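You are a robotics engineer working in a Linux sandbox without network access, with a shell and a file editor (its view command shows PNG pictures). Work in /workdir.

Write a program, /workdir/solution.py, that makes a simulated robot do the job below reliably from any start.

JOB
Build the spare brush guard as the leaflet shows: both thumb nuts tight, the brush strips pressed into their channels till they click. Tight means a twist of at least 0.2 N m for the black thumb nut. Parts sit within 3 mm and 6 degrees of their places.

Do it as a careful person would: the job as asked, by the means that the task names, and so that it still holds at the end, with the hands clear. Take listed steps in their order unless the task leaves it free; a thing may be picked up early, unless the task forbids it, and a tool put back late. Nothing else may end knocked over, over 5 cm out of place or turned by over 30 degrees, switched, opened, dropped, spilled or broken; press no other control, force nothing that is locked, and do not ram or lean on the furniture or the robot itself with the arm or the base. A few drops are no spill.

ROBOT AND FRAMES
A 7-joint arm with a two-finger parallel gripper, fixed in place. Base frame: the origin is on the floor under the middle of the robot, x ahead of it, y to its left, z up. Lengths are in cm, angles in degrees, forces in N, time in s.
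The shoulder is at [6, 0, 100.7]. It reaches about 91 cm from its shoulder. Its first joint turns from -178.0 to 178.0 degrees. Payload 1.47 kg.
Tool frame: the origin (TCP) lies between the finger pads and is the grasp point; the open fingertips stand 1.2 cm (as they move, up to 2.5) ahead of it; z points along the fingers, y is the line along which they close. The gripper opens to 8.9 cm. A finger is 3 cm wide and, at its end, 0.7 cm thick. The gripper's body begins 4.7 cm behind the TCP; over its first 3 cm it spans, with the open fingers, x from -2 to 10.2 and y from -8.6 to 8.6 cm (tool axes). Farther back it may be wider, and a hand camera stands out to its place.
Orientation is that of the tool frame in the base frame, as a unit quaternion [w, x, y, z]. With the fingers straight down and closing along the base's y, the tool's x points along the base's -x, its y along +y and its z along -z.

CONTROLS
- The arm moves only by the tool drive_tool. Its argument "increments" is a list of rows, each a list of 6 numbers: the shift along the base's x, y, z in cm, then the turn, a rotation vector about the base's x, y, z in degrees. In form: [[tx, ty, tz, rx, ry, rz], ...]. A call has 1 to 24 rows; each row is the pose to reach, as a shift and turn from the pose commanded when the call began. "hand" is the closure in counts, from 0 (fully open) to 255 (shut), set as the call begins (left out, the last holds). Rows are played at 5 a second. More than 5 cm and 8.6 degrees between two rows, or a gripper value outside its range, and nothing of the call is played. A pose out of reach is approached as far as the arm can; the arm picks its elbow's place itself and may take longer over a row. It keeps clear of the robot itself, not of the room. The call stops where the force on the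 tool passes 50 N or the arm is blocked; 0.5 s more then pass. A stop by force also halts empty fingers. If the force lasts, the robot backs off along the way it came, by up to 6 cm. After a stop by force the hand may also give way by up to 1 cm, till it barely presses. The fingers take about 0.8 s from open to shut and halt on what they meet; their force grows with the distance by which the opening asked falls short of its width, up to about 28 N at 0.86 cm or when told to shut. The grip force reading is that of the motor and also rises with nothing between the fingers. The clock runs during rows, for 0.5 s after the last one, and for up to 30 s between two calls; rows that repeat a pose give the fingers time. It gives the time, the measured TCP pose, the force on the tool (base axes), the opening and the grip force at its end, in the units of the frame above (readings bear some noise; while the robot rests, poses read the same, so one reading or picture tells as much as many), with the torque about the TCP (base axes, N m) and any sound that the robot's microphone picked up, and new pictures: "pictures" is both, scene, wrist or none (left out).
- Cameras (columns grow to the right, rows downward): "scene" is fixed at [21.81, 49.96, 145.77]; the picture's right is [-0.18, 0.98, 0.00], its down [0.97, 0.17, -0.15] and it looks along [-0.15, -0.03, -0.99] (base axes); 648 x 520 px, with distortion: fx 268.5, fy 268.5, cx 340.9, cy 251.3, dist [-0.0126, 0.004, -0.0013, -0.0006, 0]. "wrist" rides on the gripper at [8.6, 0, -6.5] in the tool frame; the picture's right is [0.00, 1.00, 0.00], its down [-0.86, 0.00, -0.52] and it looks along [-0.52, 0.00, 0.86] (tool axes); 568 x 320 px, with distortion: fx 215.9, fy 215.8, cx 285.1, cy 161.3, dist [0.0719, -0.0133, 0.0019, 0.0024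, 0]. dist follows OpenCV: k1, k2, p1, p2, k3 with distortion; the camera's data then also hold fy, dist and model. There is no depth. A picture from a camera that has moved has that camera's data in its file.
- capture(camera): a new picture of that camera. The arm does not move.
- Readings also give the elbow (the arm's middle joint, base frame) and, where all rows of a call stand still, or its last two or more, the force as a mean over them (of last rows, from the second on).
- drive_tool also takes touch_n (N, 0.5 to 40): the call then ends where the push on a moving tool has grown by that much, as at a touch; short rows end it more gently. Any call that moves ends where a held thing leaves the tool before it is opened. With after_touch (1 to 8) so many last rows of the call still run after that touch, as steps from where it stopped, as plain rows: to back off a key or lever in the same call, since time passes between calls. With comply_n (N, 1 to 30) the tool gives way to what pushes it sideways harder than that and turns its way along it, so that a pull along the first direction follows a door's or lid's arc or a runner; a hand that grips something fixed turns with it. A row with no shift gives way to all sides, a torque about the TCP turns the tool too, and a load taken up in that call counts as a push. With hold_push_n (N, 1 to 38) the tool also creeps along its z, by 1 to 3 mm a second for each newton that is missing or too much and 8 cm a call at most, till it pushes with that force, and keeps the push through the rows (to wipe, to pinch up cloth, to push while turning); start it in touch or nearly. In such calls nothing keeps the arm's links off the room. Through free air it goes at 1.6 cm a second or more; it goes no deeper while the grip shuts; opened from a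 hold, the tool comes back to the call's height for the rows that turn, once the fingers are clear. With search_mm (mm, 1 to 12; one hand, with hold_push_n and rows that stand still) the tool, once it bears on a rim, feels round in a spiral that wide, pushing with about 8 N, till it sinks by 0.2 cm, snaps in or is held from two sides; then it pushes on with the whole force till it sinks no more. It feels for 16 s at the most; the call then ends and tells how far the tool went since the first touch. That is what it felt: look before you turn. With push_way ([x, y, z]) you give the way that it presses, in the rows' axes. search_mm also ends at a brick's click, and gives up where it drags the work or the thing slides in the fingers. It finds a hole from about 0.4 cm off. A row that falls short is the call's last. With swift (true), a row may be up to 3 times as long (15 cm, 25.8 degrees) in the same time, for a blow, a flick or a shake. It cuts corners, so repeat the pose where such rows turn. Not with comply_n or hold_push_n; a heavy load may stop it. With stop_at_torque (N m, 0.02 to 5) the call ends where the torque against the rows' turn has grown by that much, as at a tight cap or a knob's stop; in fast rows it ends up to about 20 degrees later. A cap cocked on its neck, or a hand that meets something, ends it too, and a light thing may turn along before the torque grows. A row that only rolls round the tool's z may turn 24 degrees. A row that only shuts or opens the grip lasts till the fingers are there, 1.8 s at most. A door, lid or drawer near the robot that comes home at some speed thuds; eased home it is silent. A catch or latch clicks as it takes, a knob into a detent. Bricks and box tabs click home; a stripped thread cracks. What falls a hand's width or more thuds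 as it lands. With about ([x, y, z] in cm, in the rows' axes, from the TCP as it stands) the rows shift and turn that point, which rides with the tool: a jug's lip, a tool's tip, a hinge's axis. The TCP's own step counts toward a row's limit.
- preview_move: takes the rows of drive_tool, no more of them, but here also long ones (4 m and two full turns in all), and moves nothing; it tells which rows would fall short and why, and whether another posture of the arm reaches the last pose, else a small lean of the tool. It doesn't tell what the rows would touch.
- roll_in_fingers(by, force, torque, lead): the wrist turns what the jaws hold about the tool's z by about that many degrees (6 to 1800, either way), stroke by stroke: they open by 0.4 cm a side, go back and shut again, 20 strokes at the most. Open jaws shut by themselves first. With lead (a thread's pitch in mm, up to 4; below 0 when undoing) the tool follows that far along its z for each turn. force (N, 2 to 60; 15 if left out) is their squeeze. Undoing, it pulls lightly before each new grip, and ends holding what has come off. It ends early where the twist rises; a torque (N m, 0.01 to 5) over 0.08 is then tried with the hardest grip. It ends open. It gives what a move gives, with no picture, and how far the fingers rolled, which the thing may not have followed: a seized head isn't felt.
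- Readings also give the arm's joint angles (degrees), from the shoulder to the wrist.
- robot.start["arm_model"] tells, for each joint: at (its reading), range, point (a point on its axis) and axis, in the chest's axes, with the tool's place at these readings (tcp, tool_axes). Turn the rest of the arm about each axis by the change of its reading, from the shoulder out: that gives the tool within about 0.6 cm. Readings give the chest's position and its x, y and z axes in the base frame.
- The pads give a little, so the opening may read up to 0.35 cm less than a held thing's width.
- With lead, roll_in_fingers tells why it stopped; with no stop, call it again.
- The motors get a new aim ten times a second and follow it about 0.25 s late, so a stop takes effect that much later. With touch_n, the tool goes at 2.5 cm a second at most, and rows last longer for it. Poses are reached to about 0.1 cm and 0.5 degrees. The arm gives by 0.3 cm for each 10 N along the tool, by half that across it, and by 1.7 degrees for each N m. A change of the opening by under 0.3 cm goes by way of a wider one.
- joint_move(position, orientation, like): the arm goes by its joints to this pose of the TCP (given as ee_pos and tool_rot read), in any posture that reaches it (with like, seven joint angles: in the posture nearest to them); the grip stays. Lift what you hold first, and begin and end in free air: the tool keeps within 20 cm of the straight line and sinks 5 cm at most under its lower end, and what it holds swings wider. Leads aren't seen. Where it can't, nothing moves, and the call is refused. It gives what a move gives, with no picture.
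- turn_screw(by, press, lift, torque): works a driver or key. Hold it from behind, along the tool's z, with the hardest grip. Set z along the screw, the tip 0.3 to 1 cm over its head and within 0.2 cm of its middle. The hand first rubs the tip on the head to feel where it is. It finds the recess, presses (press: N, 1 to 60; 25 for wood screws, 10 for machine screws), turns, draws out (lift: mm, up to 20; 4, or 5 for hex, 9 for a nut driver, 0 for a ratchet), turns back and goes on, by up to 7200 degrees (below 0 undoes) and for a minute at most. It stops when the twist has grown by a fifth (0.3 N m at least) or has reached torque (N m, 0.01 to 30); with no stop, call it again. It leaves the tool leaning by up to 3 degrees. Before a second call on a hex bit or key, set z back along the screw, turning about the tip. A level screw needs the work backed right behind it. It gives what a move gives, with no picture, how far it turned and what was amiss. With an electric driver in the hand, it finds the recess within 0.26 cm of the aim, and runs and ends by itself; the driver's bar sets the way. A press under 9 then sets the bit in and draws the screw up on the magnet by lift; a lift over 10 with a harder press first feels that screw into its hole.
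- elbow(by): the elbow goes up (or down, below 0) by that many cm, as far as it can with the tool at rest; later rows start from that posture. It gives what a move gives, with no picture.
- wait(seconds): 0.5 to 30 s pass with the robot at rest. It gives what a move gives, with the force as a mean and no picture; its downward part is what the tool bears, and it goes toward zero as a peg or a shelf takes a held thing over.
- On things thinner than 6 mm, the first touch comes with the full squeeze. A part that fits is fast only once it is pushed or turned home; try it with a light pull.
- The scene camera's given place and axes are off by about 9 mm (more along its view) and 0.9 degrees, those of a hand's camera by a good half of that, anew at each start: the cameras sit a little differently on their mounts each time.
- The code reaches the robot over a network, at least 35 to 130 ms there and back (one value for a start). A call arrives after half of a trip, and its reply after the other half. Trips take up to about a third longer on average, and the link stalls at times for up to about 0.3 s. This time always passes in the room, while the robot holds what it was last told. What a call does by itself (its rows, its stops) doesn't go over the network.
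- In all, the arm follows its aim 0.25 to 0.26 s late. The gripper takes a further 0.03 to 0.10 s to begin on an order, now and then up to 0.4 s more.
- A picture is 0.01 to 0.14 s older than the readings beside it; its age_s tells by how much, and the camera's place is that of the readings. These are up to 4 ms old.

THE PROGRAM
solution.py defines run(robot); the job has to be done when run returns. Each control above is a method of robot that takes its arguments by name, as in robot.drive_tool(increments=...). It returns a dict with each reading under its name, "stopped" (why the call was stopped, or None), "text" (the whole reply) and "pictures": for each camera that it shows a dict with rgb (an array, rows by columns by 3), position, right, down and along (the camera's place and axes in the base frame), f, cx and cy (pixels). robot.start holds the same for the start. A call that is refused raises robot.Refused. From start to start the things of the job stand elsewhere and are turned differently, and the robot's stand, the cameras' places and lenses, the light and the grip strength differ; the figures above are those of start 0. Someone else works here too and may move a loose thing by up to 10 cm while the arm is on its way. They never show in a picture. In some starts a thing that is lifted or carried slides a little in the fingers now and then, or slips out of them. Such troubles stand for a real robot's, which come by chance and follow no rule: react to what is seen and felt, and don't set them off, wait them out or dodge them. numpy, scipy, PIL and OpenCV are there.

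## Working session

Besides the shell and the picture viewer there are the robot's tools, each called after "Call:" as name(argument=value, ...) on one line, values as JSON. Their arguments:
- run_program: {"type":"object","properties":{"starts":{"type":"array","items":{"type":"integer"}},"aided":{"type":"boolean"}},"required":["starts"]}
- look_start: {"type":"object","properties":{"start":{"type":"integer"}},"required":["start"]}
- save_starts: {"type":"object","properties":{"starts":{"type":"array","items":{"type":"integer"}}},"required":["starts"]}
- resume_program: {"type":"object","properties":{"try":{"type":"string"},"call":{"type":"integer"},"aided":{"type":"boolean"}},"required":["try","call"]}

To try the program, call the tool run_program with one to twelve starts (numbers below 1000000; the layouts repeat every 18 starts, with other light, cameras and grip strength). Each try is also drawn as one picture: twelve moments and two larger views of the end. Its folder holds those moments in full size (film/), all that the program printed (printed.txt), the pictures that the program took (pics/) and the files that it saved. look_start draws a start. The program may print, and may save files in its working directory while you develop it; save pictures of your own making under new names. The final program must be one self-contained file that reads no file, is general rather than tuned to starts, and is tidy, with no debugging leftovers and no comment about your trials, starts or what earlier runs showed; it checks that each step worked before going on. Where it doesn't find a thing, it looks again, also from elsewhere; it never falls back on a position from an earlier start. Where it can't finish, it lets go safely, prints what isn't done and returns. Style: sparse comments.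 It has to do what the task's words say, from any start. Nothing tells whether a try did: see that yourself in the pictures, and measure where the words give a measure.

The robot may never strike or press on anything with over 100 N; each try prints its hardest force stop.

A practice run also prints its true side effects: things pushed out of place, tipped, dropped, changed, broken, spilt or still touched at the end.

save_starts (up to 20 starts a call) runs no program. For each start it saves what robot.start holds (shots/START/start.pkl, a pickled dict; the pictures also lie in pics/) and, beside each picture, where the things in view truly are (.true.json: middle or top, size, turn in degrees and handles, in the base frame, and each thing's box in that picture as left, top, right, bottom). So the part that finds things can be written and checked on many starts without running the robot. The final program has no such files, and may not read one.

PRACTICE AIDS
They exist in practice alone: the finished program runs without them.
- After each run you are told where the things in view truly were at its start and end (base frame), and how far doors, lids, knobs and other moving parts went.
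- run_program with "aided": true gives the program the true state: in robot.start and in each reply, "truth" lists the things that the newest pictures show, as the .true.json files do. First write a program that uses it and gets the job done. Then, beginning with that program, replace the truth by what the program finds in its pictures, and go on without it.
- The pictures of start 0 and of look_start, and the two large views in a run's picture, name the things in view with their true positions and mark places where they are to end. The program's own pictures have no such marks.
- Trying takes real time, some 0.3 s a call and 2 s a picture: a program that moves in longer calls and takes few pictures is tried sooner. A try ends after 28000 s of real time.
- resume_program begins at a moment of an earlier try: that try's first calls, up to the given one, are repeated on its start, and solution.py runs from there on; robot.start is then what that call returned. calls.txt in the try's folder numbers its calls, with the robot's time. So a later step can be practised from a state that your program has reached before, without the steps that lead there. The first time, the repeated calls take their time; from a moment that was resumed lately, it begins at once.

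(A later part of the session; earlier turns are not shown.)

View /workdir/pics/a.png

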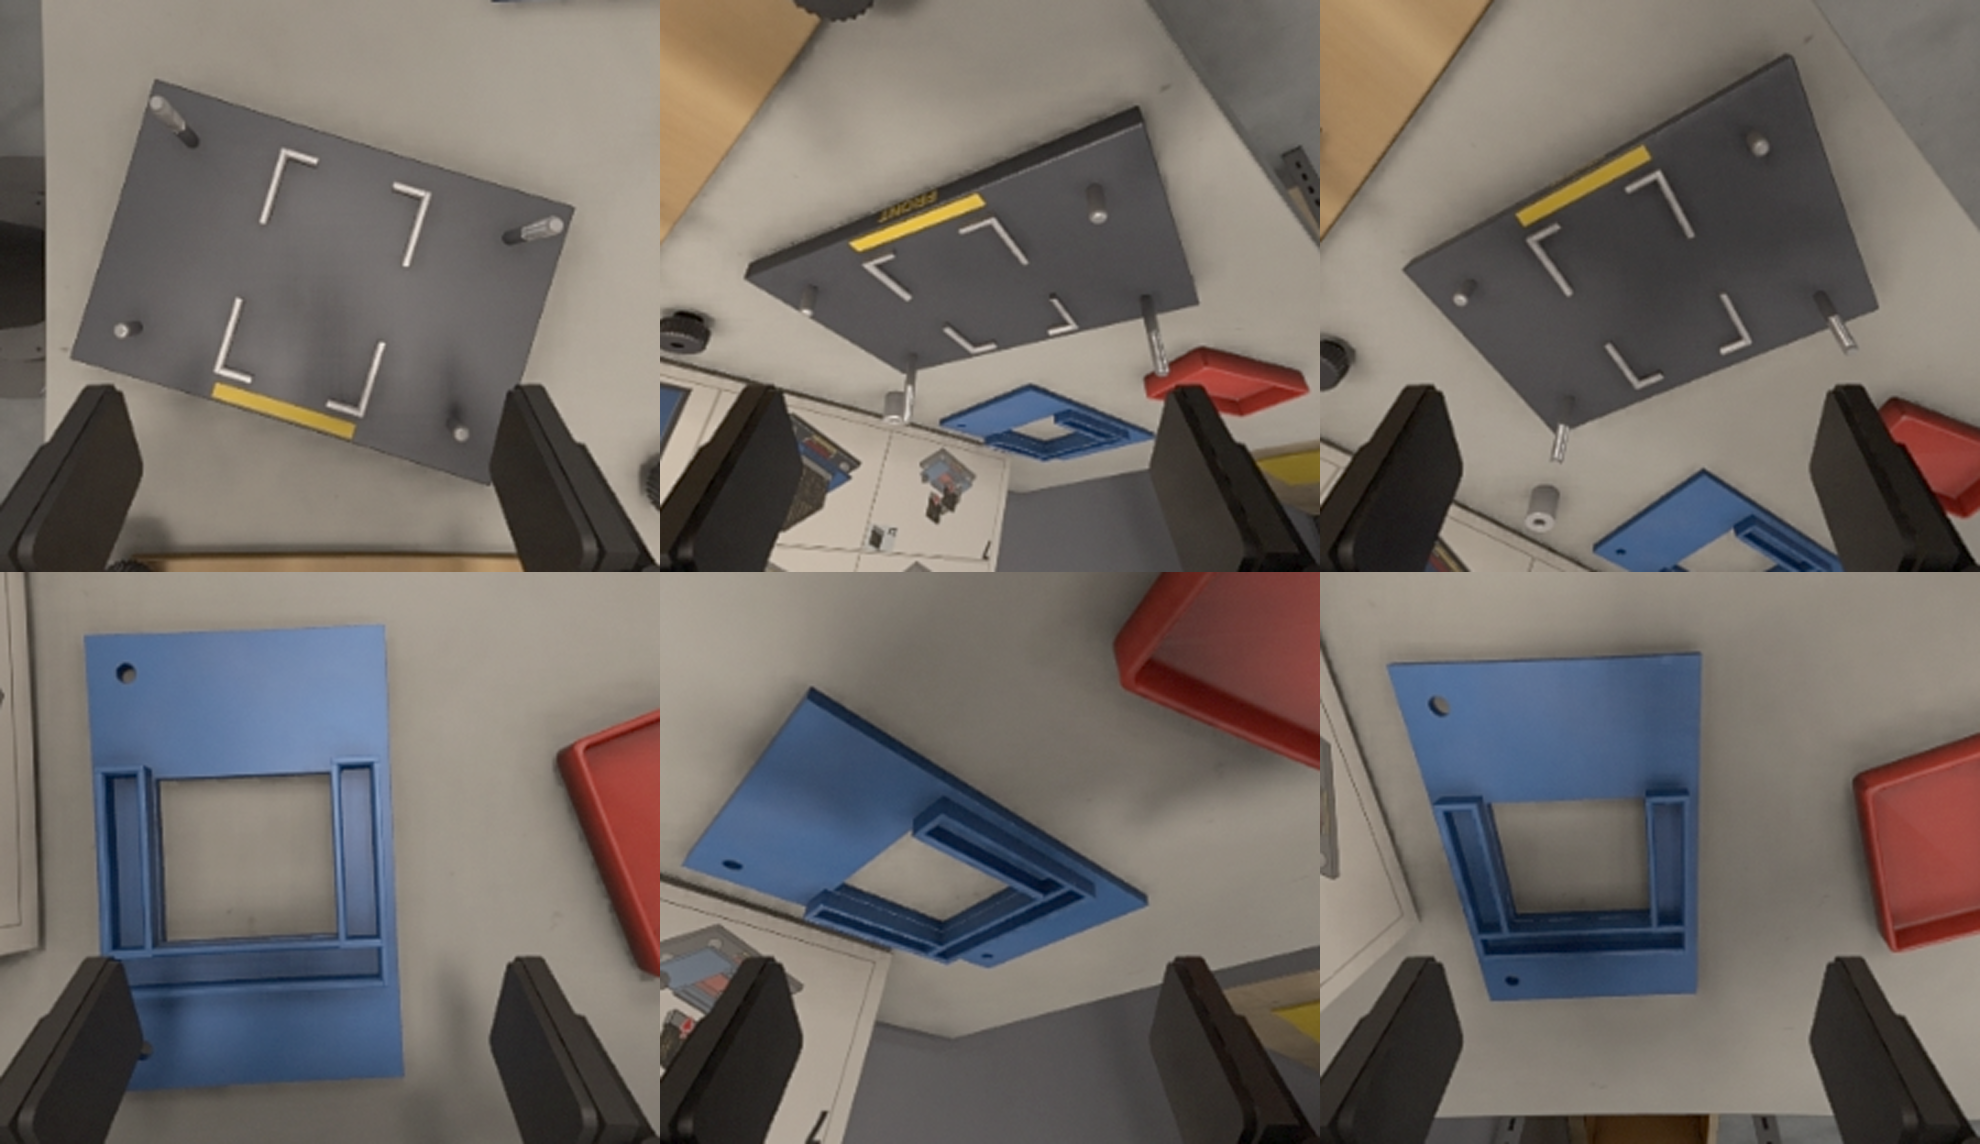

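View /workdir/pics/b.png

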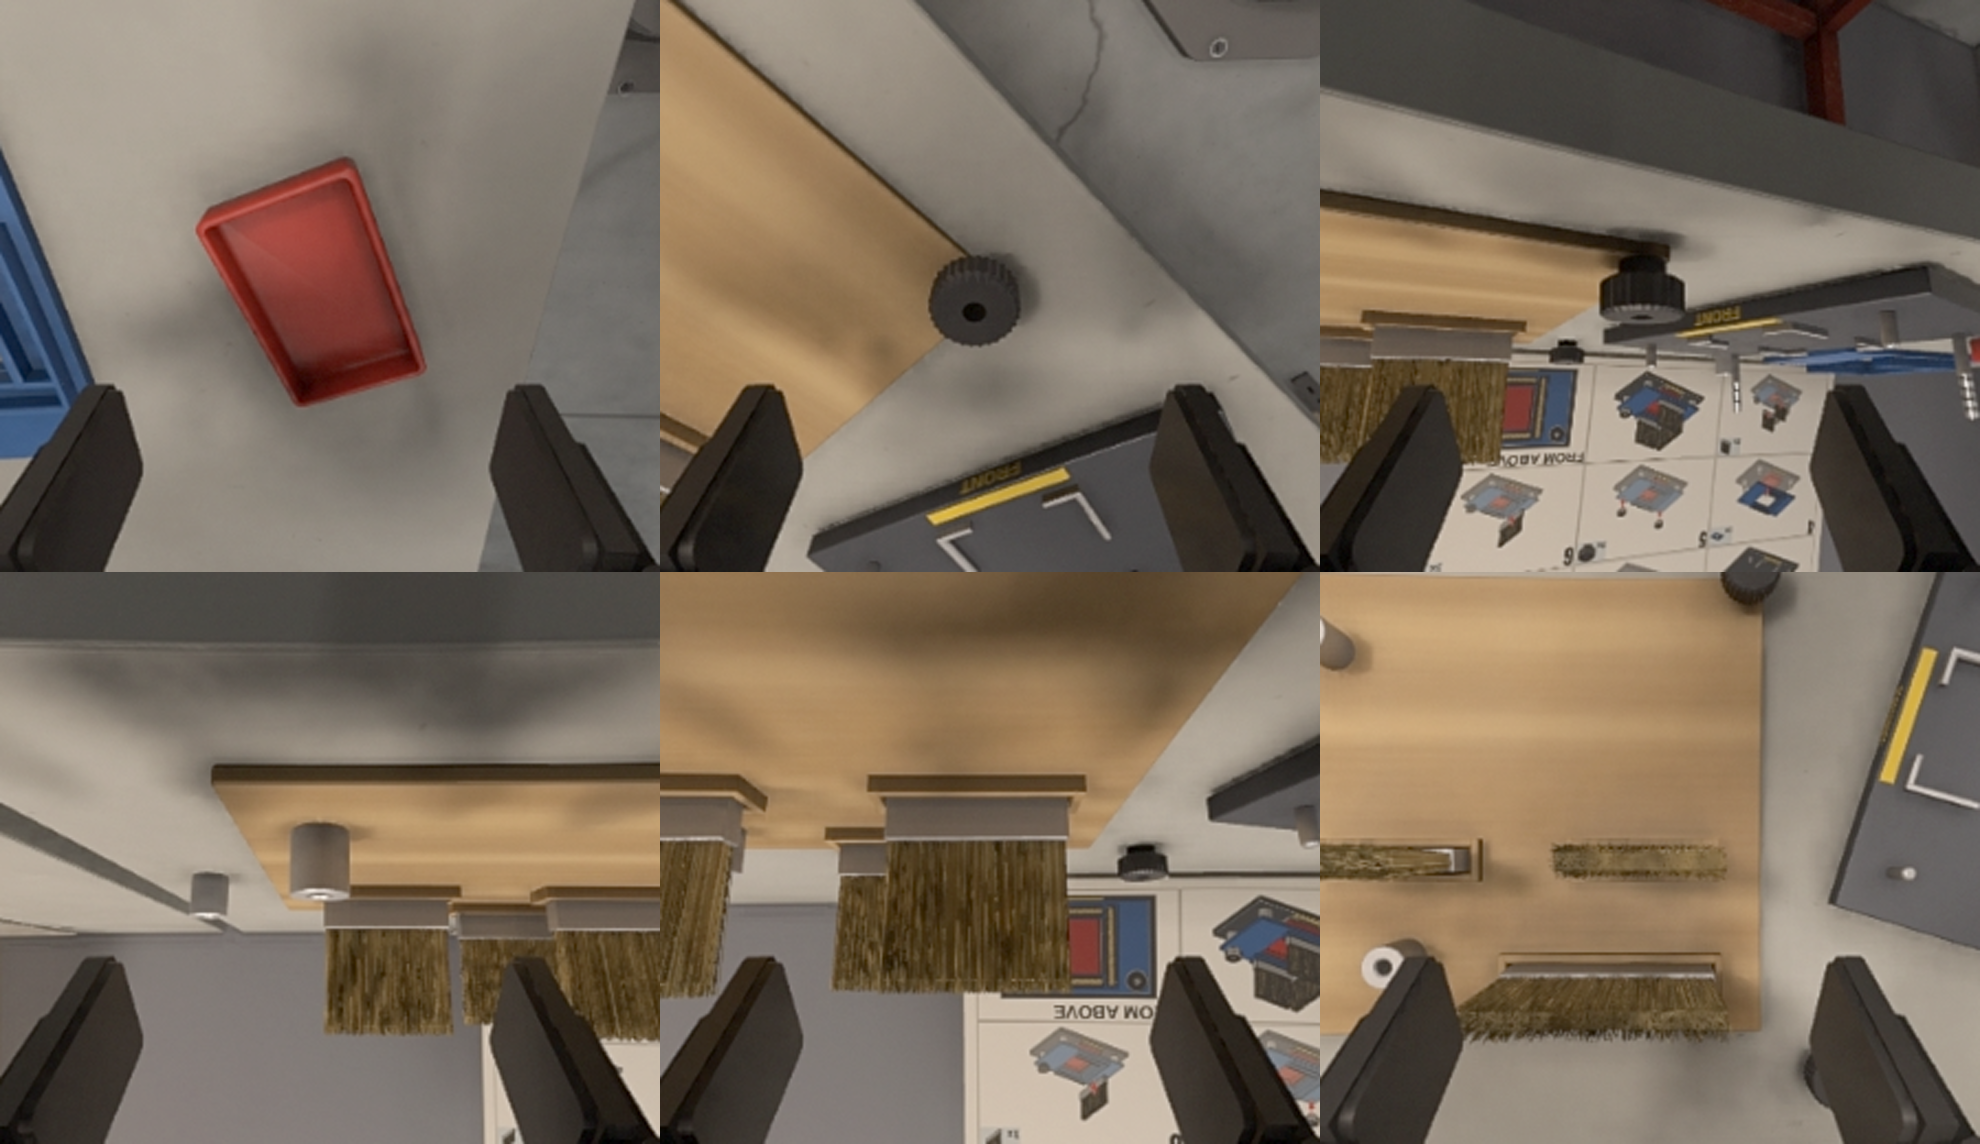

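```bash
cd /workdir; cat > dev/vis0.py <<'E'
import numpy as np, cv2, pickle
from scipy.spatial.transform import Rotation as Rot
from scipy.optimize import least_squares
from scipy.ndimage import map_coordinates
class View:
    def __init__(s,pic):
        s.pic=pic; s.rgb=pic['rgb']; s.img=pic['rgb'].astype(np.float32)
        R=np.c_[pic['right'],pic['down'],pic['along']]; u,_,vt=np.linalg.svd(R); s.R0=u@vt; s.p0=np.array(pic['position'],float)
        s.set(np.zeros(6))
    def set(s,c):
        s.p=s.p0+s.R0@c[:3]; s.R=s.R0@Rot.from_rotvec(c[3:6],degrees=True).as_matrix()
        pic=s.pic; s.K=np.array([pic['f'],pic['fy'],pic['cx'],pic['cy']]); s.d=np.array(pic['dist'],float)
        if len(c)>6:
            s.K=s.K+c[6:10]; s.d=s.d.copy(); s.d[:2]+=c[10:12]*0.01
    def proj(s,P):
        q=(np.asarray(P,float)-s.p)@s.R; x=q[...,0]/q[...,2]; y=q[...,1]/q[...,2]; r=x*x+y*y; k1,k2,p1,p2,k3=s.d
        g=1+r*(k1+r*(k2+r*k3))
        return np.stack([(x*g+2*p1*x*y+p2*(r+2*x*x))*s.K[0]+s.K[2],(y*g+p1*(r+2*y*y)+2*p2*x*y)*s.K[1]+s.K[3]],-1)
    def sample(s,uv,interp=cv2.INTER_CUBIC):
        return cv2.remap(s.img,uv[...,0].astype('f4'),uv[...,1].astype('f4'),interp)
def Rz(a): return Rot.from_euler('z',a,degrees=True).as_matrix()
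def seg(a,b,n):
    a=np.array(a,float);b=np.array(b,float);t=(np.arange(n)+1)/(n+1)
    return np.c_[a+np.outer(t,b-a),np.tile((b-a)/np.linalg.norm(b-a),(n,1))]
def rect(x0,x1,y0,y1,z,nx,ny):
    return np.vstack([seg((x0,y0,z),(x1,y0,z),nx),seg((x1,y0,z),(x1,y1,z),ny),seg((x1,y1,z),(x0,y1,z),nx),seg((x0,y1,z),(x0,y0,z),ny)])
def circ(x,y,z,r,n):
    a=np.arange(n)*2*np.pi/n
    return np.c_[x+r*np.cos(a),y+r*np.sin(a),np.full(n,z),-np.sin(a),np.cos(a),np.zeros(n)]
def search(v,P,T,rng):
    uv=v.proj(P); t=v.proj(P+0.01*T)-uv; t/=np.linalg.norm(t,axis=1)[:,None]; n=np.c_[-t[:,1],t[:,0]]
    k=np.arange(-rng-1,rng+1.01,0.25); S=v.sample(uv[:,None]+n[:,None]*k[None,:,None])
    g=np.linalg.norm(S[:,4:]-S[:,:-4],axis=2); k=k[2:-2]
    i=np.clip(g.argmax(1),2,len(k)-3); r=np.arange(len(P)); a,b,c=g[r,i-2],g[r,i],g[r,i+2]
    off=k[i]+0.5*np.clip(0.5*(a-c)/(a-2*b+c-1e-9),-1,1)
    ok=(b>=a)&(b>=c)&(b>10)&(uv[:,0]>5)&(uv[:,0]<562)&(uv[:,1]>5)&(uv[:,1]<314)&(S.max(2).min(1)>30)
    return uv+n*off[:,None],n,ok
def rectify(v,pose,z,xr,yr,s=50):
    x,y=np.meshgrid(np.arange(xr[0],xr[1],1/s),np.arange(yr[1],yr[0],-1/s))
    P=np.stack([x,y,np.full_like(x,z)],-1)@Rz(pose[3]).T+pose[:3]
    im=np.clip(v.sample(v.proj(P)),0,255); im=(255*(im/255)**0.7).astype('uint8')[...,::-1].copy()
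    for X in range(int(np.ceil(xr[0])),int(xr[1])+1):
        cv2.putText(im,str(X),(int((X-xr[0])*s)-6,12),0,0.4,(0,0,255))
        for Y in range(int(np.ceil(yr[0])),int(yr[1])+1):
            cv2.drawMarker(im,(int(round((X-xr[0])*s)),int(round((yr[1]-Y)*s))),(0,255,0),0,5)
    for Y in range(int(np.ceil(yr[0])),int(yr[1])+1): cv2.putText(im,str(Y),(0,int((yr[1]-Y)*s)+4),0,0.4,(0,0,255))
    return im
E
cat > dev/cal0.py <<'E'
from vis0 import *
np.set_printoptions(precision=3,suppress=True,linewidth=150)
L=pickle.load(open('../runs/004_start1/obs.pkl','rb')); V=[View(o['pictures']['wrist']) for o in L]
def model(g,cam):
    h,yx,y0,y1,e=g
    M=[rect(-yx,yx,y0,y1,h,12,1)]
    W,H=9+e,6+e
    for a,b,n,vis in (((-W,-H),(W,-H),30,cam[1]<-H),((W,-H),(W,H),20,cam[0]>W),((W,H),(-W,H),30,cam[1]>H),((-W,H),(-W,-H),20,cam[0]<-W)):
        z=0 if vis else h
        M.append(seg((*a,z),(*b,z),n))
    return np.vstack(M)
for nc in (6,12):
    x=np.r_[37.7,35.2,74,28,1.0,2.5,-5.8,-5.2,0,np.zeros(nc)]
    for rng in (12,8,5,3,2,2):
        obs=[]
        for v in V[:9]:
            v.set(x[9:]); R=Rz(x[3]); cam=(v.p-x[:3])@R; M=model(x[4:9],cam)
            q,n,ok=search(v,M[:,:3]@R.T+x[:3],M[:,3:]@R.T,rng)
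            if rng>3: ok[:26]=False
            obs.append((v,cam,q,n,ok))
        def res(x,split=False):
            r=[]
            for v,cam,q,n,ok in obs:
                v.set(x[9:]); M=model(x[4:9],cam); r.append(((v.proj(M[:,:3]@Rz(x[3]).T+x[:3])-q)*n).sum(1)[ok])
            return r if split else np.r_[np.concatenate(r),(x-x0)*0.1]
        x0=x.copy(); sol=least_squares(res,x,loss='cauchy',f_scale=rng/6); x=sol.x
    print(x); print(np.array([1.48*np.median(abs(r)) for r in res(x,True)]))
    print('sd',np.sqrt(np.diag(np.linalg.inv(sol.jac.T@sol.jac)))*0.2)
    if nc==6: np.save('cal.npy',x)
x=np.load('cal.npy')
for v in V: v.set(x[9:])
cv2.imwrite('../pics/a.png',np.hstack([rectify(V[1],x[:4],x[4],(-10,10),(-7,7),45),rectify(V[10],np.array([31.9,58.3,74,-43]),1.4,(-10,10),(-7,7),45)]))
E
cd dev; python3 cal0.py
```

```text
[37.73  35.123 74.273 28.012  0.89   1.759 -5.834 -5.213  0.009  0.335 -0.115 -0.937 -0.495  0.372 -0.033]
[0.375 0.198 0.394 0.275 0.172 0.239 0.235 0.164 0.252]
sd [0.002 0.002 0.017 0.081 0.017 0.027 0.006 0.005 0.006 0.019 0.01  0.017 0.026 0.046 0.073]
[ 37.732  35.124  74.288  28.049   0.89    3.031  -5.845  -5.222   0.016   0.319  -0.104  -0.841  -0.274   0.296  -0.062  -2.24   -2.136  -0.517
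  -0.828   4.919 -12.96 ]
[0.433 0.142 0.443 0.209 0.108 0.177 0.215 0.146 0.204]
sd [0.002 0.002 0.017 0.08  0.018 0.007 0.008 0.008 0.007 0.02  0.015 0.051 0.051 0.048 0.074 0.455 0.487 0.193 0.19  0.797 1.841]
```

View /workdir/pics/a.png

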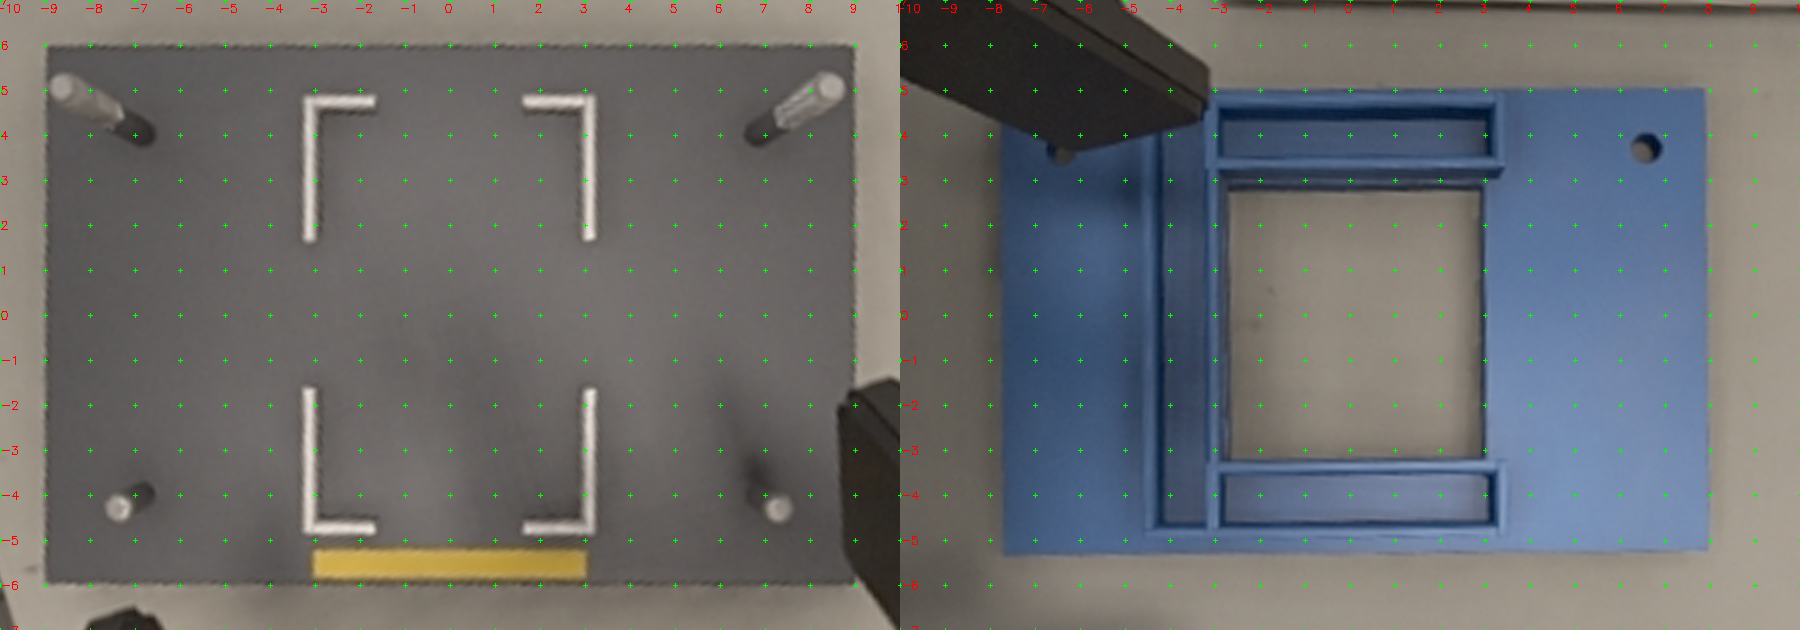

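```bash
cd /workdir/dev; cat >> vis0.py <<'E'
def hidden(P,cam,boxes,grow=-0.02):
    d=cam-P; d=d/np.linalg.norm(d,axis=1)[:,None]; d[abs(d)<1e-9]=1e-9; B=np.array(boxes,float)
    lo=(B[None,:,0::2]-grow-P[:,None])/d[:,None]; hi=(B[None,:,1::2]+grow-P[:,None])/d[:,None]
    a=np.minimum(lo,hi).max(2); b=np.maximum(lo,hi).min(2)
    return ((b>a)&(b>0)).any(1)
E
cat > cal1.py <<'E'
from vis0 import *
np.set_printoptions(precision=3,suppress=True,linewidth=150)
L=pickle.load(open('../runs/004_start1/obs.pkl','rb')); V=[View(o['pictures']['wrist']) for o in L]
def model(g,cam):
    h,yx,y0,y1,e,fh,fx0,fx1,fy0,fy1,ph,pr,px,py=g
    M=[rect(-yx,yx,y0,y1,h,12,1)]
    for sx in(-1,1):
        for sy in(-1,1):
            for x,o in((fx0,-1),(fx1,1)): M.append(seg((sx*x,sy*1.7,fh),(sx*x,sy*4.4,fh),4)) if (cam[0]-sx*3)*sx*o<0 else 0
            for y,o in((fy0,-1),(fy1,1)): M.append(seg((sx*1.7,sy*y,fh),(sx*2.8,sy*y,fh),2)) if (cam[1]-sy*4.7)*sy*o<0 else 0
        M.append(circ(sx*px,-py,ph,pr,8))
    n=sum(map(len,M))
    W,H=9+e,6+e
    for a,b,k,vis in (((-W,-H),(W,-H),30,cam[1]<-H),((W,-H),(W,H),20,cam[0]>W),((W,H),(-W,H),30,cam[1]>H),((-W,H),(-W,-H),20,cam[0]<-W)):
        z=0 if vis else h
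        M.append(seg((*a,z),(*b,z),k))
    return np.vstack(M),n
c=np.load('cal.npy'); pose=np.array([37.7,35.2,74,28]); R=Rz(28)
for intr in (0,1):
    x=np.r_[1.0,3,-5.8,-5.2,0,1.25,2.95,3.2,4.55,4.8,2.4,0.3,6.8,4.0,np.zeros(6),np.tile(c[9:15],9)]; NG=14
    for rng in (6,5,3,2,2,1.5,1.5):
        obs=[]
        for i,v in enumerate(V[:9]):
            v.set(np.r_[x[NG+6+6*i:][:6],x[NG:NG+6]*intr]); cam=(v.p-pose[:3])@R; M,n0=model(x[:NG],cam)
            q,n,ok=search(v,M[:,:3]@R.T+pose[:3],M[:,3:]@R.T,rng)
            if rng>3: ok[:n0]=False
            obs.append((v,cam,q,n,ok))
        def res(x,split=False):
            r=[]
            for i,(v,cam,q,n,ok) in enumerate(obs):
                v.set(np.r_[x[NG+6+6*i:][:6],x[NG:NG+6]*intr]); M,_=model(x[:NG],cam); r.append(((v.proj(M[:,:3]@R.T+pose[:3])-q)*n).sum(1)[ok])
            return r if split else np.r_[np.concatenate(r),(x-x0)*0.1,(x-x0)[:NG]*(30 if rng>3 else 1)]
        x0=x.copy(); sol=least_squares(res,x,loss='cauchy',f_scale=rng/6,max_nfev=15); x=sol.x
    print(x[:NG],x[NG:NG+6]); print(x[NG+6:].reshape(-1,6)); print(np.array([1.48*np.median(abs(r)) for r in res(x,True)]))
    sd=np.sqrt(np.diag(np.linalg.inv(sol.jac.T@sol.jac)))*0.15; print('sd',sd[:NG+18])
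E
python3 cal1.py
```

```text
[ 0.955  3.024 -5.844 -5.222  0.016  1.425  3.162  3.147  4.743  4.748  2.294  0.239  6.839  4.041] [ 0.  0. -0. -0.  0.  0.]
[[ 0.378 -0.12  -0.824 -0.139  0.416 -0.013]
 [ 0.419  0.003 -0.745 -0.001  0.255 -0.052]
 [ 0.351 -0.184 -0.787 -0.279  0.209 -0.088]
 [ 0.293 -0.013 -0.722 -0.138  0.277 -0.015]
 [ 0.29  -0.077 -0.802 -0.239  0.3   -0.037]
 [ 0.372  0.047 -0.727 -0.161  0.204 -0.012]
 [ 0.348 -0.177 -0.779 -0.576  0.387  0.063]
 [ 0.335 -0.236 -0.813 -0.49   0.404  0.053]
 [ 0.421 -0.18  -0.768 -0.542  0.149 -0.095]]
[0.138 0.114 0.182 0.134 0.126 0.15  0.121 0.169 0.126]
sd [0.015 0.006 0.005 0.005 0.005 0.017 0.004 0.004 0.031 0.005 0.015 0.002 0.006 0.005 1.5   1.5   1.5   1.5   1.5   1.5   0.039 0.053 0.02  0.105
 0.081 0.031 0.02  0.033 0.018 0.089 0.052 0.019]
[ 0.962  3.023 -5.843 -5.222  0.011  1.424  3.164  3.152  4.603  4.75   2.298  0.238  6.84   4.039] [  1.269   1.268  -0.743   0.694   3.396 -10.128]
[[ 0.37  -0.161 -1.018 -0.404  0.256  0.015]
 [ 0.346  0.028 -0.902 -0.103  0.275 -0.056]
 [ 0.283 -0.233 -0.992 -0.554  0.168 -0.027]
 [ 0.222  0.049 -0.877 -0.136  0.289 -0.011]
 [ 0.265 -0.097 -0.973 -0.476  0.178 -0.025]
 [ 0.307  0.049 -0.888 -0.33   0.199  0.   ]
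 [ 0.329 -0.156 -0.954 -0.709  0.257  0.057]
 [ 0.324 -0.208 -0.987 -0.625  0.258  0.034]
 [ 0.382 -0.187 -0.937 -0.745  0.074 -0.087]]
[0.159 0.116 0.158 0.12  0.123 0.143 0.107 0.132 0.123]
sd [0.013 0.006 0.007 0.006 0.006 0.016 0.005 0.005 0.014 0.007 0.014 0.002 0.007 0.005 0.668 0.667 0.204 0.422 0.709 1.753 0.043 0.058 0.079 0.137
 0.086 0.033 0.028 0.049 0.065 0.094 0.054 0.019]
```

```bash
cd /workdir/dev; cat > cal2.py <<'E'
from vis0 import *
np.set_printoptions(precision=3,suppress=True,linewidth=150)
L=pickle.load(open('../runs/004_start1/obs.pkl','rb')); V=[View(o['pictures']['wrist']) for o in L]
def fit(views,model,pose,g,names,cal,freecal=False,rngs=(5,3,2,2,1.5,1.5)):
    NG=len(g); x=np.r_[pose,g,cal]
    for rng in rngs:
        obs=[]
        for v in views:
            v.set(x[-6:]); R=Rz(x[3]); cam=(v.p-x[:3])@R; M,vis=model(x[4:4+NG],cam,cam)
            q,n,ok=search(v,M[:,:3]@R.T+x[:3],M[:,3:]@R.T,rng); obs.append((v,cam,q,n,ok&vis))
        x0=x.copy(); w=np.r_[.1,.1,1e4,.1,np.full(NG,300 if rng>3 else 1),np.full(6,.1 if freecal else 1e4)]
        def res(x,split=False):
            r=[]
            for v,cam,q,n,ok in obs:
                v.set(x[-6:]); M,_=model(x[4:4+NG],cam,None); r.append(((v.proj(M[:,:3]@Rz(x[3]).T+x[:3])-q)*n).sum(1)[ok])
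            return r if split else np.r_[np.concatenate(r),(x-x0)*w]
        x=least_squares(lambda x:(lambda r:np.r_[np.sign(r[:-len(x)])*np.sqrt(np.log1p((r[:-len(x)]*6/rng)**2))*rng/6,r[-len(x):]])(res(x)),x,max_nfev=20).x
    print(x[:4],dict(zip(names.split(),np.round(x[4:4+NG],3).tolist())),x[-6:]); print(np.array([1.48*np.median(abs(r)) for r in res(x,True)]))
    return x
def outline(W,H,h,cam,k=1.5):
    return [seg((*a,0 if vis else h),(*b,0 if vis else h),n) for a,b,n,vis in (((-W,-H),(W,-H),24,cam[1]<-6),((W,-H),(W,H),16,cam[0]>9),((W,H),(-W,H),24,cam[1]>6),((-W,H),(-W,-H),16,cam[0]<-9))]
def plate(g,cam,vis):
    h,yx,y0,y1,W,H,ph,pr,z0=g
    M=[rect(-yx,yx,y0,y1,1.0,12,1)]+[circ(s*6.8,-4,ph,pr,12) for s in(-1,1)]+outline(W,H,h,cam)
    M=np.vstack(M); M[M[:,2]==0,2]=z0
    return M,np.ones(len(M),bool)
x=fit(V[:9],plate,[37.7,35.15,74,28],[1,3,-5.8,-5.2,9,6,2.3,.25,0.001],'h yx y0 y1 W H ph pr z0',[.35,-.1,-.7,-.3,.3,0],True)
cal=x[-6:]; np.save('cal2.npy',cal); PP=x[:4]
def carrier(g,cam,vis):
    h,W,H,hx,hy,hr,wx=g
    M=[circ(s*hx,hy,h,hr,16) for s in(-1,1)]+outline(W,H,h,cam)+[seg((wx,-2.5,h if cam[0]>3 else 0),(wx,2.5,h if cam[0]>3 else 0),10)]
    M=np.vstack(M); return M,np.ones(len(M),bool)
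x=fit(V[9:14],carrier,[31.85,58.2,74,-42.7],[.4,8.2,5.4,6.8,4,.37,3.1],'h W H hx hy hr wx',cal); CP=x[:4]
for v in V: v.set(cal)
A=np.hstack([rectify(V[i],CP,1.4,(-5.5,4.5),(-5.5,5.5),60) for i in (10,9,13)])
cv2.imwrite('../pics/a.png',A)
def side(v,o,yaw,xr,zr,s=70):
    x,z=np.meshgrid(np.arange(xr[0],xr[1],1/s),np.arange(zr[1],zr[0],-1/s))
    P=np.stack([x,0*x,z],-1)@Rz(yaw).T+o
    im=np.clip(v.sample(v.proj(P)),0,255); im=(255*(im/255)**0.6).astype('uint8')[...,::-1].copy()
    for X in np.arange(np.ceil(xr[0]),xr[1],1):
        for Z in np.arange(np.ceil(zr[0]),zr[1],1): cv2.drawMarker(im,(int(round((X-xr[0])*s)),int(round((zr[1]-Z)*s))),(0,255,0) if X and Z else (0,0,255),0,5)
    return im
B=np.hstack([side(V[19],[40.9,20.9,74.6],-20,(-2,2),(-1,7)),side(V[22],[56.3,9.9,74.6],-45,(-2,2),(-1,7)),side(V[23],[53.1-.42,26.5-.42,74.6],-45,(-4,4),(-1,7)),
 side(V[7],Rz(28)@[-6.8,4,0]+PP[:3],0,(-1.5,1.5),(-1,7)),side(V[7],Rz(28)@[-6.8,-4,0]+PP[:3],0,(-1.5,1.5),(-1,7)),side(V[28],[60.9+2.12,18.8-2.12,74.6],45,(-2,2),(-1,7))])
cv2.imwrite('../pics/a.png',np.vstack([A[:,:1750],B[:,:1750]]))
E
python3 cal2.py
```

```text
[37.73  35.127 74.    28.121] {'h': 1.068, 'yx': 3.031, 'y0': -5.83, 'y1': -5.202, 'W': 8.988, 'H': 6.0, 'ph': 2.476, 'pr': 0.237, 'z0': 0.347} [ 0.331 -0.027 -0.802 -0.225  0.39  -0.129]
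[0.386 0.212 0.475 0.274 0.238 0.246 0.298 0.338 0.257]
[ 31.963  58.231  74.    -42.512] {'h': 0.526, 'W': 8.186, 'H': 5.387, 'hx': 6.774, 'hy': 3.976, 'hr': 0.338, 'wx': 3.068} [ 0.331 -0.027 -0.802 -0.225  0.39  -0.129]
[0.34  0.324 0.172 0.327 0.255]
```

View /workdir/pics/a.png

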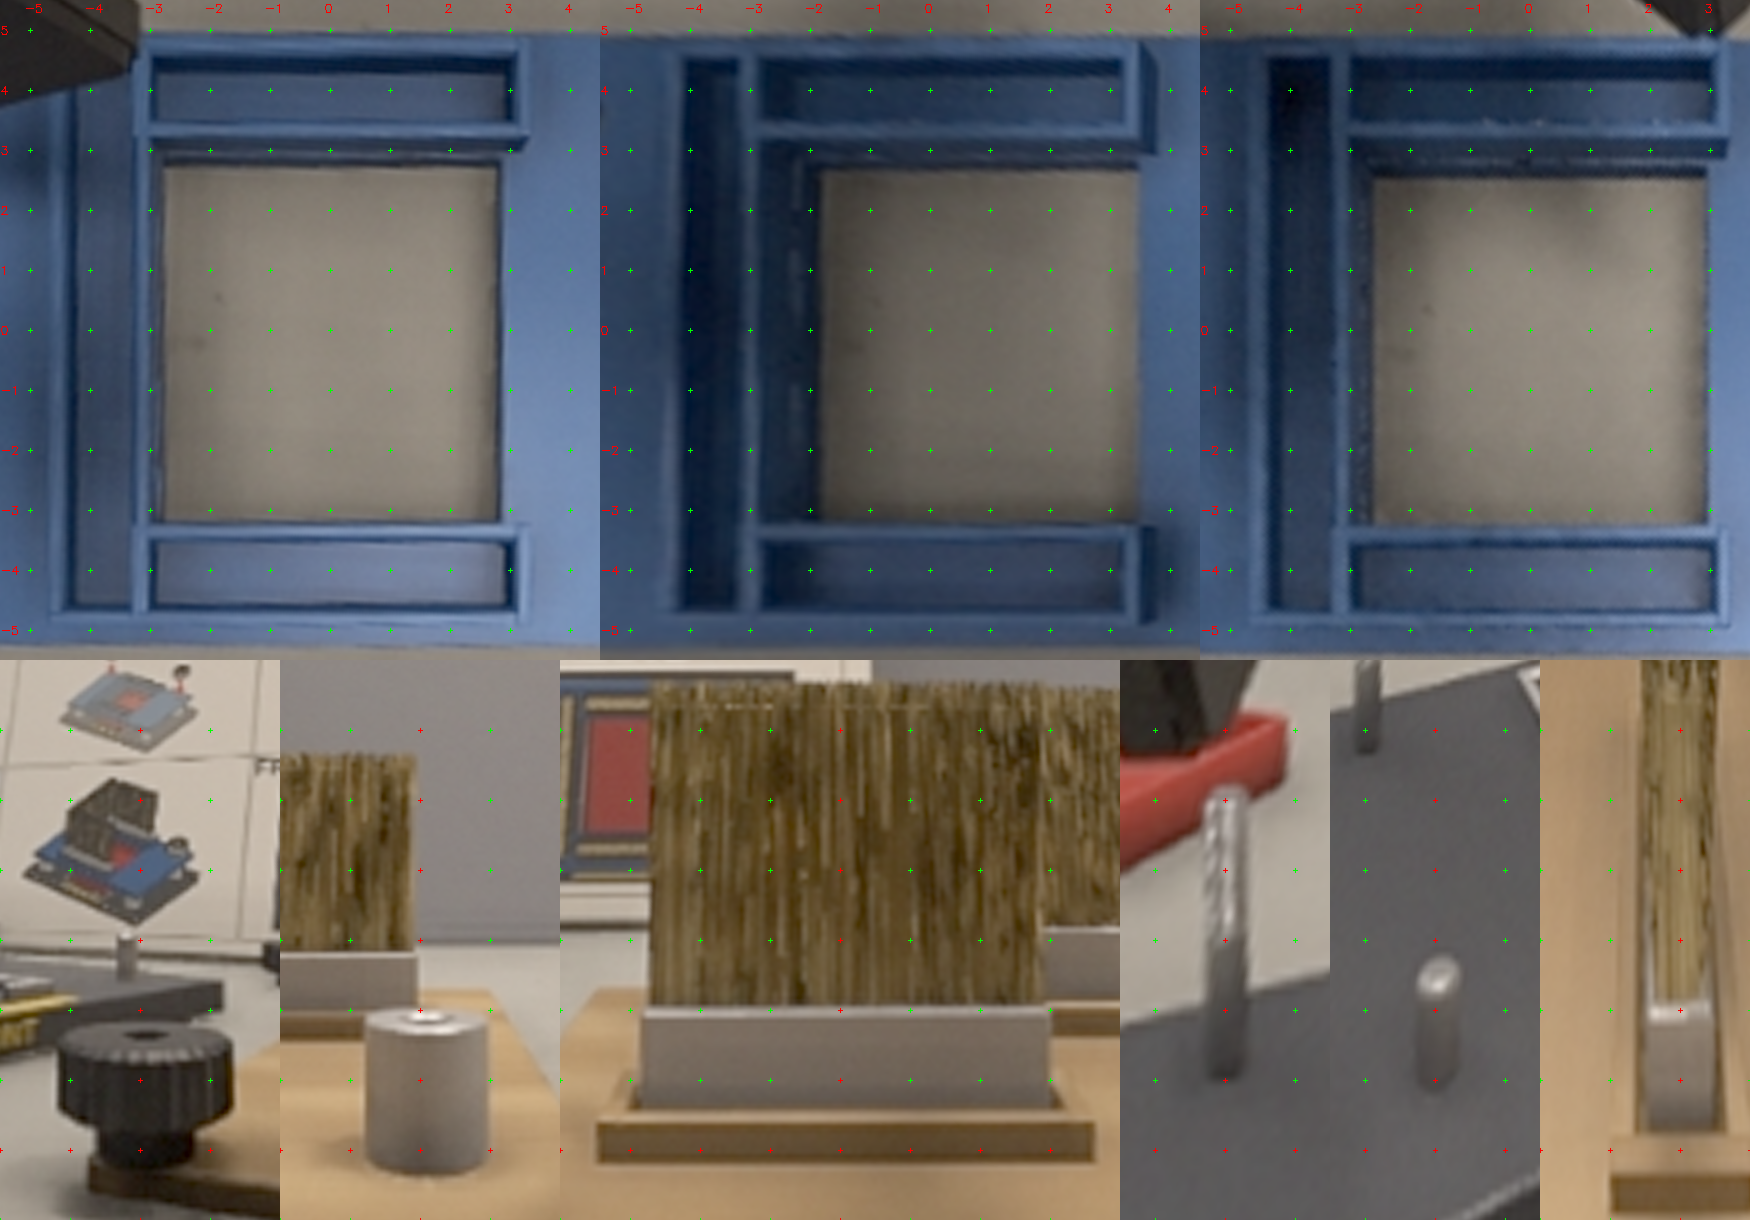

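```bash
cd /workdir; cat > dev/base2.py <<'E'
import numpy as np, cv2, pickle
from scipy.spatial.transform import Rotation as Rot
np.set_printoptions(precision=2,suppress=True,linewidth=150)
def quat_R(q): return Rot.from_quat([q[1],q[2],q[3],q[0]]).as_matrix()
def Rz(a): return Rot.from_euler('z',a,degrees=True).as_matrix()
def down(yaw, lean=0.0):
    a=np.radians(yaw); x=np.array([np.cos(a),np.sin(a),0]); z=np.array([0,0,-1.]); y=np.cross(z,x)
    return np.c_[x,y,z]@Rot.from_euler('y',-lean,degrees=True).as_matrix()
CAM=np.array([8.6,0,-6.5]); ALONG=np.array([-0.5165,0,0.8563])
def tip(g): return 1.2+np.sqrt(5.5**2-(g/2-.9)**2)-4.204
def cnt(g): return int(np.clip(round(255*(1-g/8.89)),0,255))
SKIP=('time','ee_pos','tool_rot','ft_force','moment','finger_gap','gripper_force','joint angles','elbow','joints allow','chest')
class Arm:
    def __init__(s,robot):
        s.r=robot; s.L=[]; s.n=0; s.take(robot.start,'start'); s.cp,s.cR=s.p,s.R
    def take(s,o,tag=''):
        s.o=o; s.p=np.array(o['ee_pos'],float); s.R=quat_R(o['tool_rot'])
        if tag: print(s.n,tag,o['time'],s.p,Rot.from_matrix(s.R@down(0).T).as_euler('xyz',degrees=True),'F',o['ft_force'],o['moment'],'g',o['finger_gap'],o['gripper_force'],'|'.join(l for l in o['text'].split('\n') if not l.startswith(SKIP)))
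        s.n+=1
        if o['pictures']: o['tag']=tag; s.L.append(o)
        return o
    def go(s,p=None,R=None,step=4.5,turn=8.0,hold=0,tag='',**kw):
        p=s.cp if p is None else np.array(p,float); R=s.cR if R is None else R
        pics=kw.pop('pictures',None)
        while True:
            d=p-s.cp; w=Rot.from_matrix(R@s.cR.T).as_rotvec(degrees=True)
            n=max(1,int(np.ceil(max(np.linalg.norm(d)/step,np.linalg.norm(w)/turn))))
            rows=[np.r_[d,w]*min(1,(i+1)/n) for i in range(min(n+hold,24))]
            k=dict(kw)
            if n<=24 and pics: k['pictures']=pics
            o=s.take(s.r.drive_tool(increments=[[float(v) for v in r] for r in rows],**k),tag)
            s.cp=s.cp+rows[-1][:3]; s.cR=Rot.from_rotvec(rows[-1][3:],degrees=True).as_matrix()@s.cR
            if o['stopped'] or 'hold_push_n' in kw:
                if not tag: print('STOP',o['stopped'])
                s.cp=s.p.copy()
            if n<=24 or o['stopped']: return o
    def fine(s,p,R=None,tag='',**kw):
        R=s.cR if R is None else R
        s.go(p,R,hold=2)
        for i in range(3):
            e=p-s.p; w=Rot.from_matrix(R@s.R.T).as_rotvec(degrees=True); print('   err',e,w)
            if np.linalg.norm(e)<.025 and np.linalg.norm(w)<.2: break
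            s.cp,s.cR=s.p.copy(),s.R; s.go(p,R,hold=2)
        if tag: s.go(tag=tag,**kw)
    def look(s,target,dist,R,**kw):
        return s.go(np.array(target)-R@(CAM+ALONG*dist),R,hold=3,pictures='wrist',**kw)
    def up(s,z,**kw): return s.go([s.cp[0],s.cp[1],z],step=2,**kw)
    def pick(s,xy,ztip,w,yaw,zs,tag,m=1.6):
        s.go([*xy,zs],down(yaw),hand=cnt(w+m),hold=3,pictures='wrist',tag=tag+' over')
        s.fine(np.array([*xy,ztip+tip(w)]),tag=tag+' at',pictures='wrist')
        s.go(hand=255,tag=tag+' shut',pictures='wrist'); s.up(zs,tag=tag+' lifted',pictures='wrist',hold=2)
def T(robot,name): return [t for t in robot.start['truth'] if t['name']==name]
E
cat dev/base2.py > solution.py; cat >> solution.py <<'E'
def run(robot):
    a=Arm(robot)
    try: job(a,robot)
    finally: pickle.dump(a.L,open('obs.pkl','wb'))
def job(a,robot):
    PY=28.05
    def P(x,y): return (Rz(PY)@[x,y,0]+[37.73,35.15,74])[:2]
    a.pick([21.5,46.8],74.55,5.6,156,86,'pan')
    a.go([*P(0,0),86],down(PY+90)); a.fine(np.r_[P(0,0),75.55+tip(5.6)+.8],tag='pan above',pictures='wrist')
    a.go(a.cp-[0,0,1.2],step=.15,touch_n=3,tag='pan down')
    a.go(hand=cnt(6.8),tag='open'); a.up(86,pictures='wrist',tag='pan done',hold=2)
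    for xy,z,yaw,(px,py) in (([66.8,12.5],74,-100,(6.8,4)),([56.3,9.9],74.6,-100,(-6.8,4)),([64,22],74.6,-45,(6.8,-4)),([44.3,51.1],74,-100,(-6.8,-4))):
        a.pick(xy,z+.6,1.8,yaw,87,'sleeve')
        top=79.2 if py>0 else 76.4
        a.go([*P(px,py),87],down(-60)); a.fine(np.r_[P(px,py),top+.6+tip(1.8)+.4],tag='sl above',pictures='wrist')
        o=a.go(np.r_[P(px,py),75.6+tip(1.8)-.3],step=.25,touch_n=3,tag='sl down')
        if a.p[2]>75.9+tip(1.8):
            a.go(hold=2,hold_push_n=8,search_mm=4,tag='search'); a.go(np.r_[a.cp[:2],75.6+tip(1.8)-.3],step=.25,touch_n=3,tag='sl down')
        a.go(hand=cnt(3),tag='open'); a.up(87,pictures='wrist',tag='sl done',hold=2)
    CY=-42.55; g=(Rz(CY)@[0,4,0]+[31.94,58.25,74])[:2]
    a.go([20,45,87],down(CY))
    g=(Rz(CY)@[0,-4,0]+[31.94,58.25,74])[:2]
    a.pick(g,74.6,1.6,CY,86,'carrier',m=1.2)
    a.go([*P(0,-4),86],down(PY)); a.fine(np.r_[P(0,-4),79.2+.6+tip(1.6)+.5],tag='car above',pictures='both')
    o=a.go(np.r_[P(0,-4),77.6+tip(1.6)-.3],step=.15,touch_n=3,tag='car down',pictures='both')
    a.go(hand=cnt(3),tag='open'); a.up(87,pictures='both',tag='car done',hold=2)
E
```

```text
(no output)
```

Call:
run_program(starts=[1], aided=true)

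```text
start 1: the program ran to its end; ended at 178 s after 109 calls; force stops 3, the hardest at 50 N; side effects: none; picture: runs/005_start1/film.png
truly, at the start (base frame, cm): guard foot plate middle [37.7, 35.2, 76.6], turned 28.0 degrees; catch pan middle [21.5, 46.8, 74.8], turned 66.0 degrees; spacer sleeve middle [66.8, 12.5, 75.0], turned 58.0 degrees; spacer sleeve middle [44.3, 51.1, 75.0], turned -157.0 degrees; spacer sleeve middle [64.0, 22.0, 75.6], turned -174.0 degrees; spacer sleeve middle [56.3, 9.9, 75.6], turned 86.0 degrees; brush carrier middle [31.9, 58.3, 74.7], turned -43.0 degrees; black thumb nut middle [40.9, 20.9, 75.4], turned 79.0 degrees; black thumb nut middle [53.9, 39.5, 74.8], turned -135.0 degrees; long brush strip middle [57.9, 29.2, 77.9], turned -135.0 degrees; short brush strip middle [53.1, 26.5, 77.9], turned -45.0 degrees; short brush strip middle [60.9, 18.8, 77.9], turned -45.0 degrees; brush board middle [55.2, 20.9, 74.6], turned -45.0 degrees; guard leaflet middle [54.3, 55.7, 88.7], turned -44.0 degrees
truly, at the end (base frame, cm): guard foot plate middle [37.7, 35.1, 76.6], turned 28.0 degrees; catch pan middle [37.8, 35.2, 76.2], turned 27.0 degrees; spacer sleeve middle [41.6, 47.2, 75.0], turned -147.0 degrees; spacer sleeve middle [63.9, 22.3, 75.6], turned -174.0 degrees; spacer sleeve middle [29.8, 35.5, 76.2], turned 145.0 degrees; brush carrier middle [31.9, 58.3, 74.7], turned -43.0 degrees; black thumb nut middle [40.8, 21.2, 75.4], turned 79.0 degrees; black thumb nut middle [53.9, 39.5, 74.8], turned -135.0 degrees; long brush strip middle [57.8, 29.5, 77.9], turned -135.0 degrees; short brush strip middle [53.0, 26.8, 77.9], turned -45.0 degrees; short brush strip middle [60.7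, 19.1, 77.9], turned -45.0 degrees; guard leaflet middle [54.3, 55.7, 88.7], turned -44.0 degrees; brush board middle [55.1, 21.2, 74.6], turned -45.0 degrees
truly, parts that move: sample box left side turns from 90 (shut) to 0 (open) degrees: 0 at the start, 0 to 0 on the way, 0 at the end; sample box left front ear turns from 90 (shut) to 0 (open) degrees: -0 at the start, -0 to -0 on the way, -0 at the end
.6, 0.5, 0.0] [-0.02, 0.01, -0.02] g 2.99 0.1 mean force: [0.18, 0.12, 0.04]|stops so far: 2, the hardest at 50 N
91 sl done 159.5 [41.71 46.71 87.04] [  0.16   0.   -93.32] F [1.0, -0.6, 0.0] [0.02, 0.0, 0.0] g 2.99 0.0 mean force: [-0.11, -0.29, 0.27]|stops so far: 2, the hardest at 50 N
93 carrier over 161.7 [40.69 48.31 87.01] [  0.     0.   -91.94] F [-0.1, -0.1, 0.0] [-0.01, 0.03, 0.02] g 2.78 0.0 out of reach, approached as far as the arm can: row 1 (row 1: joint 7 at its end (1 is at the shoulder); short by 3.3 cm and 0.0 degrees)|stops so far: 2, the hardest at 50 N
   err [-11.48   7.19  -1.38] [-0.18  0.2  49.39]
   err [-11.32   7.09  -1.35] [-0.35  0.39 48.91]
   err [-11.33   7.1   -1.35] [-0.51  0.32 48.91]
98 carrier at 166.3 [40.56 48.21 78.45] [  0.4    0.25 -91.46] F [-0.4, 2.2, 5.5] [-0.09, -0.06, 0.02] g 2.78 0.5 mean force: [-0.22, 1.22, 4.61]|stops so far: 2, the hardest at 50 N
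99 carrier shut 167.6 [40.62 48.14 78.42] [  0.33  -0.16 -91.46] F [1.0, -0.5, 5.0] [-0.04, -0.05, 0.03] g 0.01 21.8 mean force: [0.47, -0.33, 5.03]|stops so far: 2, the hardest at 50 N
100 carrier lifted 168.6 [40.62 48.06 79.23] [  0.4    0.09 -91.62] F [0.3, -0.3, 1.2] [-0.04, -0.01, 0.02] g 0.01 22.4 stops so far: 2, the hardest at 50 N|stopped in row 2: the held thing left the tool; the commanded pose is now the measured one
STOP stopped in row 3: the force on the tool passed its limit at 50 N (the readings are from after the stop); the commanded pose is now the measured one
   err [ -1.08 -16.71   4.38] [ -0.84  -0.07 119.67]
   err [ -1.09 -16.72   4.38] [ -0.81  -0.2  119.51]
   err [ -1.09 -16.72   4.38] [ -0.81  -0.2  119.51]
106 car above 173.7 [40.7  48.34 78.42] [  0.48   0.49 -91.46] F [-1.1, -0.6, 2.5] [0.01, 0.04, -0.02] g 0.01 21.8 mean force: [-0.94, -0.77, 2.99]|stops so far: 3, the hardest at 50 N
107 car down 174.9 [40.7  48.34 78.42] [  0.48   0.49 -91.62] F [-0.2, 0.1, 1.2] [0.01, -0.01, 0.01] g 0.01 22.3 stops so far: 3, the hardest at 50 N|stopped in row 3: the force on the tool changed by as much as was asked; the commanded pose now lies on the row's line, as far along as the tool got
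108 open 176.1 [40.67 48.38 78.54] [  0.56   0.57 -91.46] F [-0.4, 0.4, 2.1] [0.0, -0.03, 0.0] g 3.04 0.1 mean force: [0.06, 0.31, 2.03]|stops so far: 3, the hardest at 50 N
109 car done 178.1 [40.58 48.29 87.08] [  0.48   0.49 -91.46] F [-0.2, -0.6, 0.8] [0.0, 0.02, 0.02] g 3.04 0.1 mean force: [-0.08, -0.11, 0.14]|stops so far: 3, the hardest at 50 N
```

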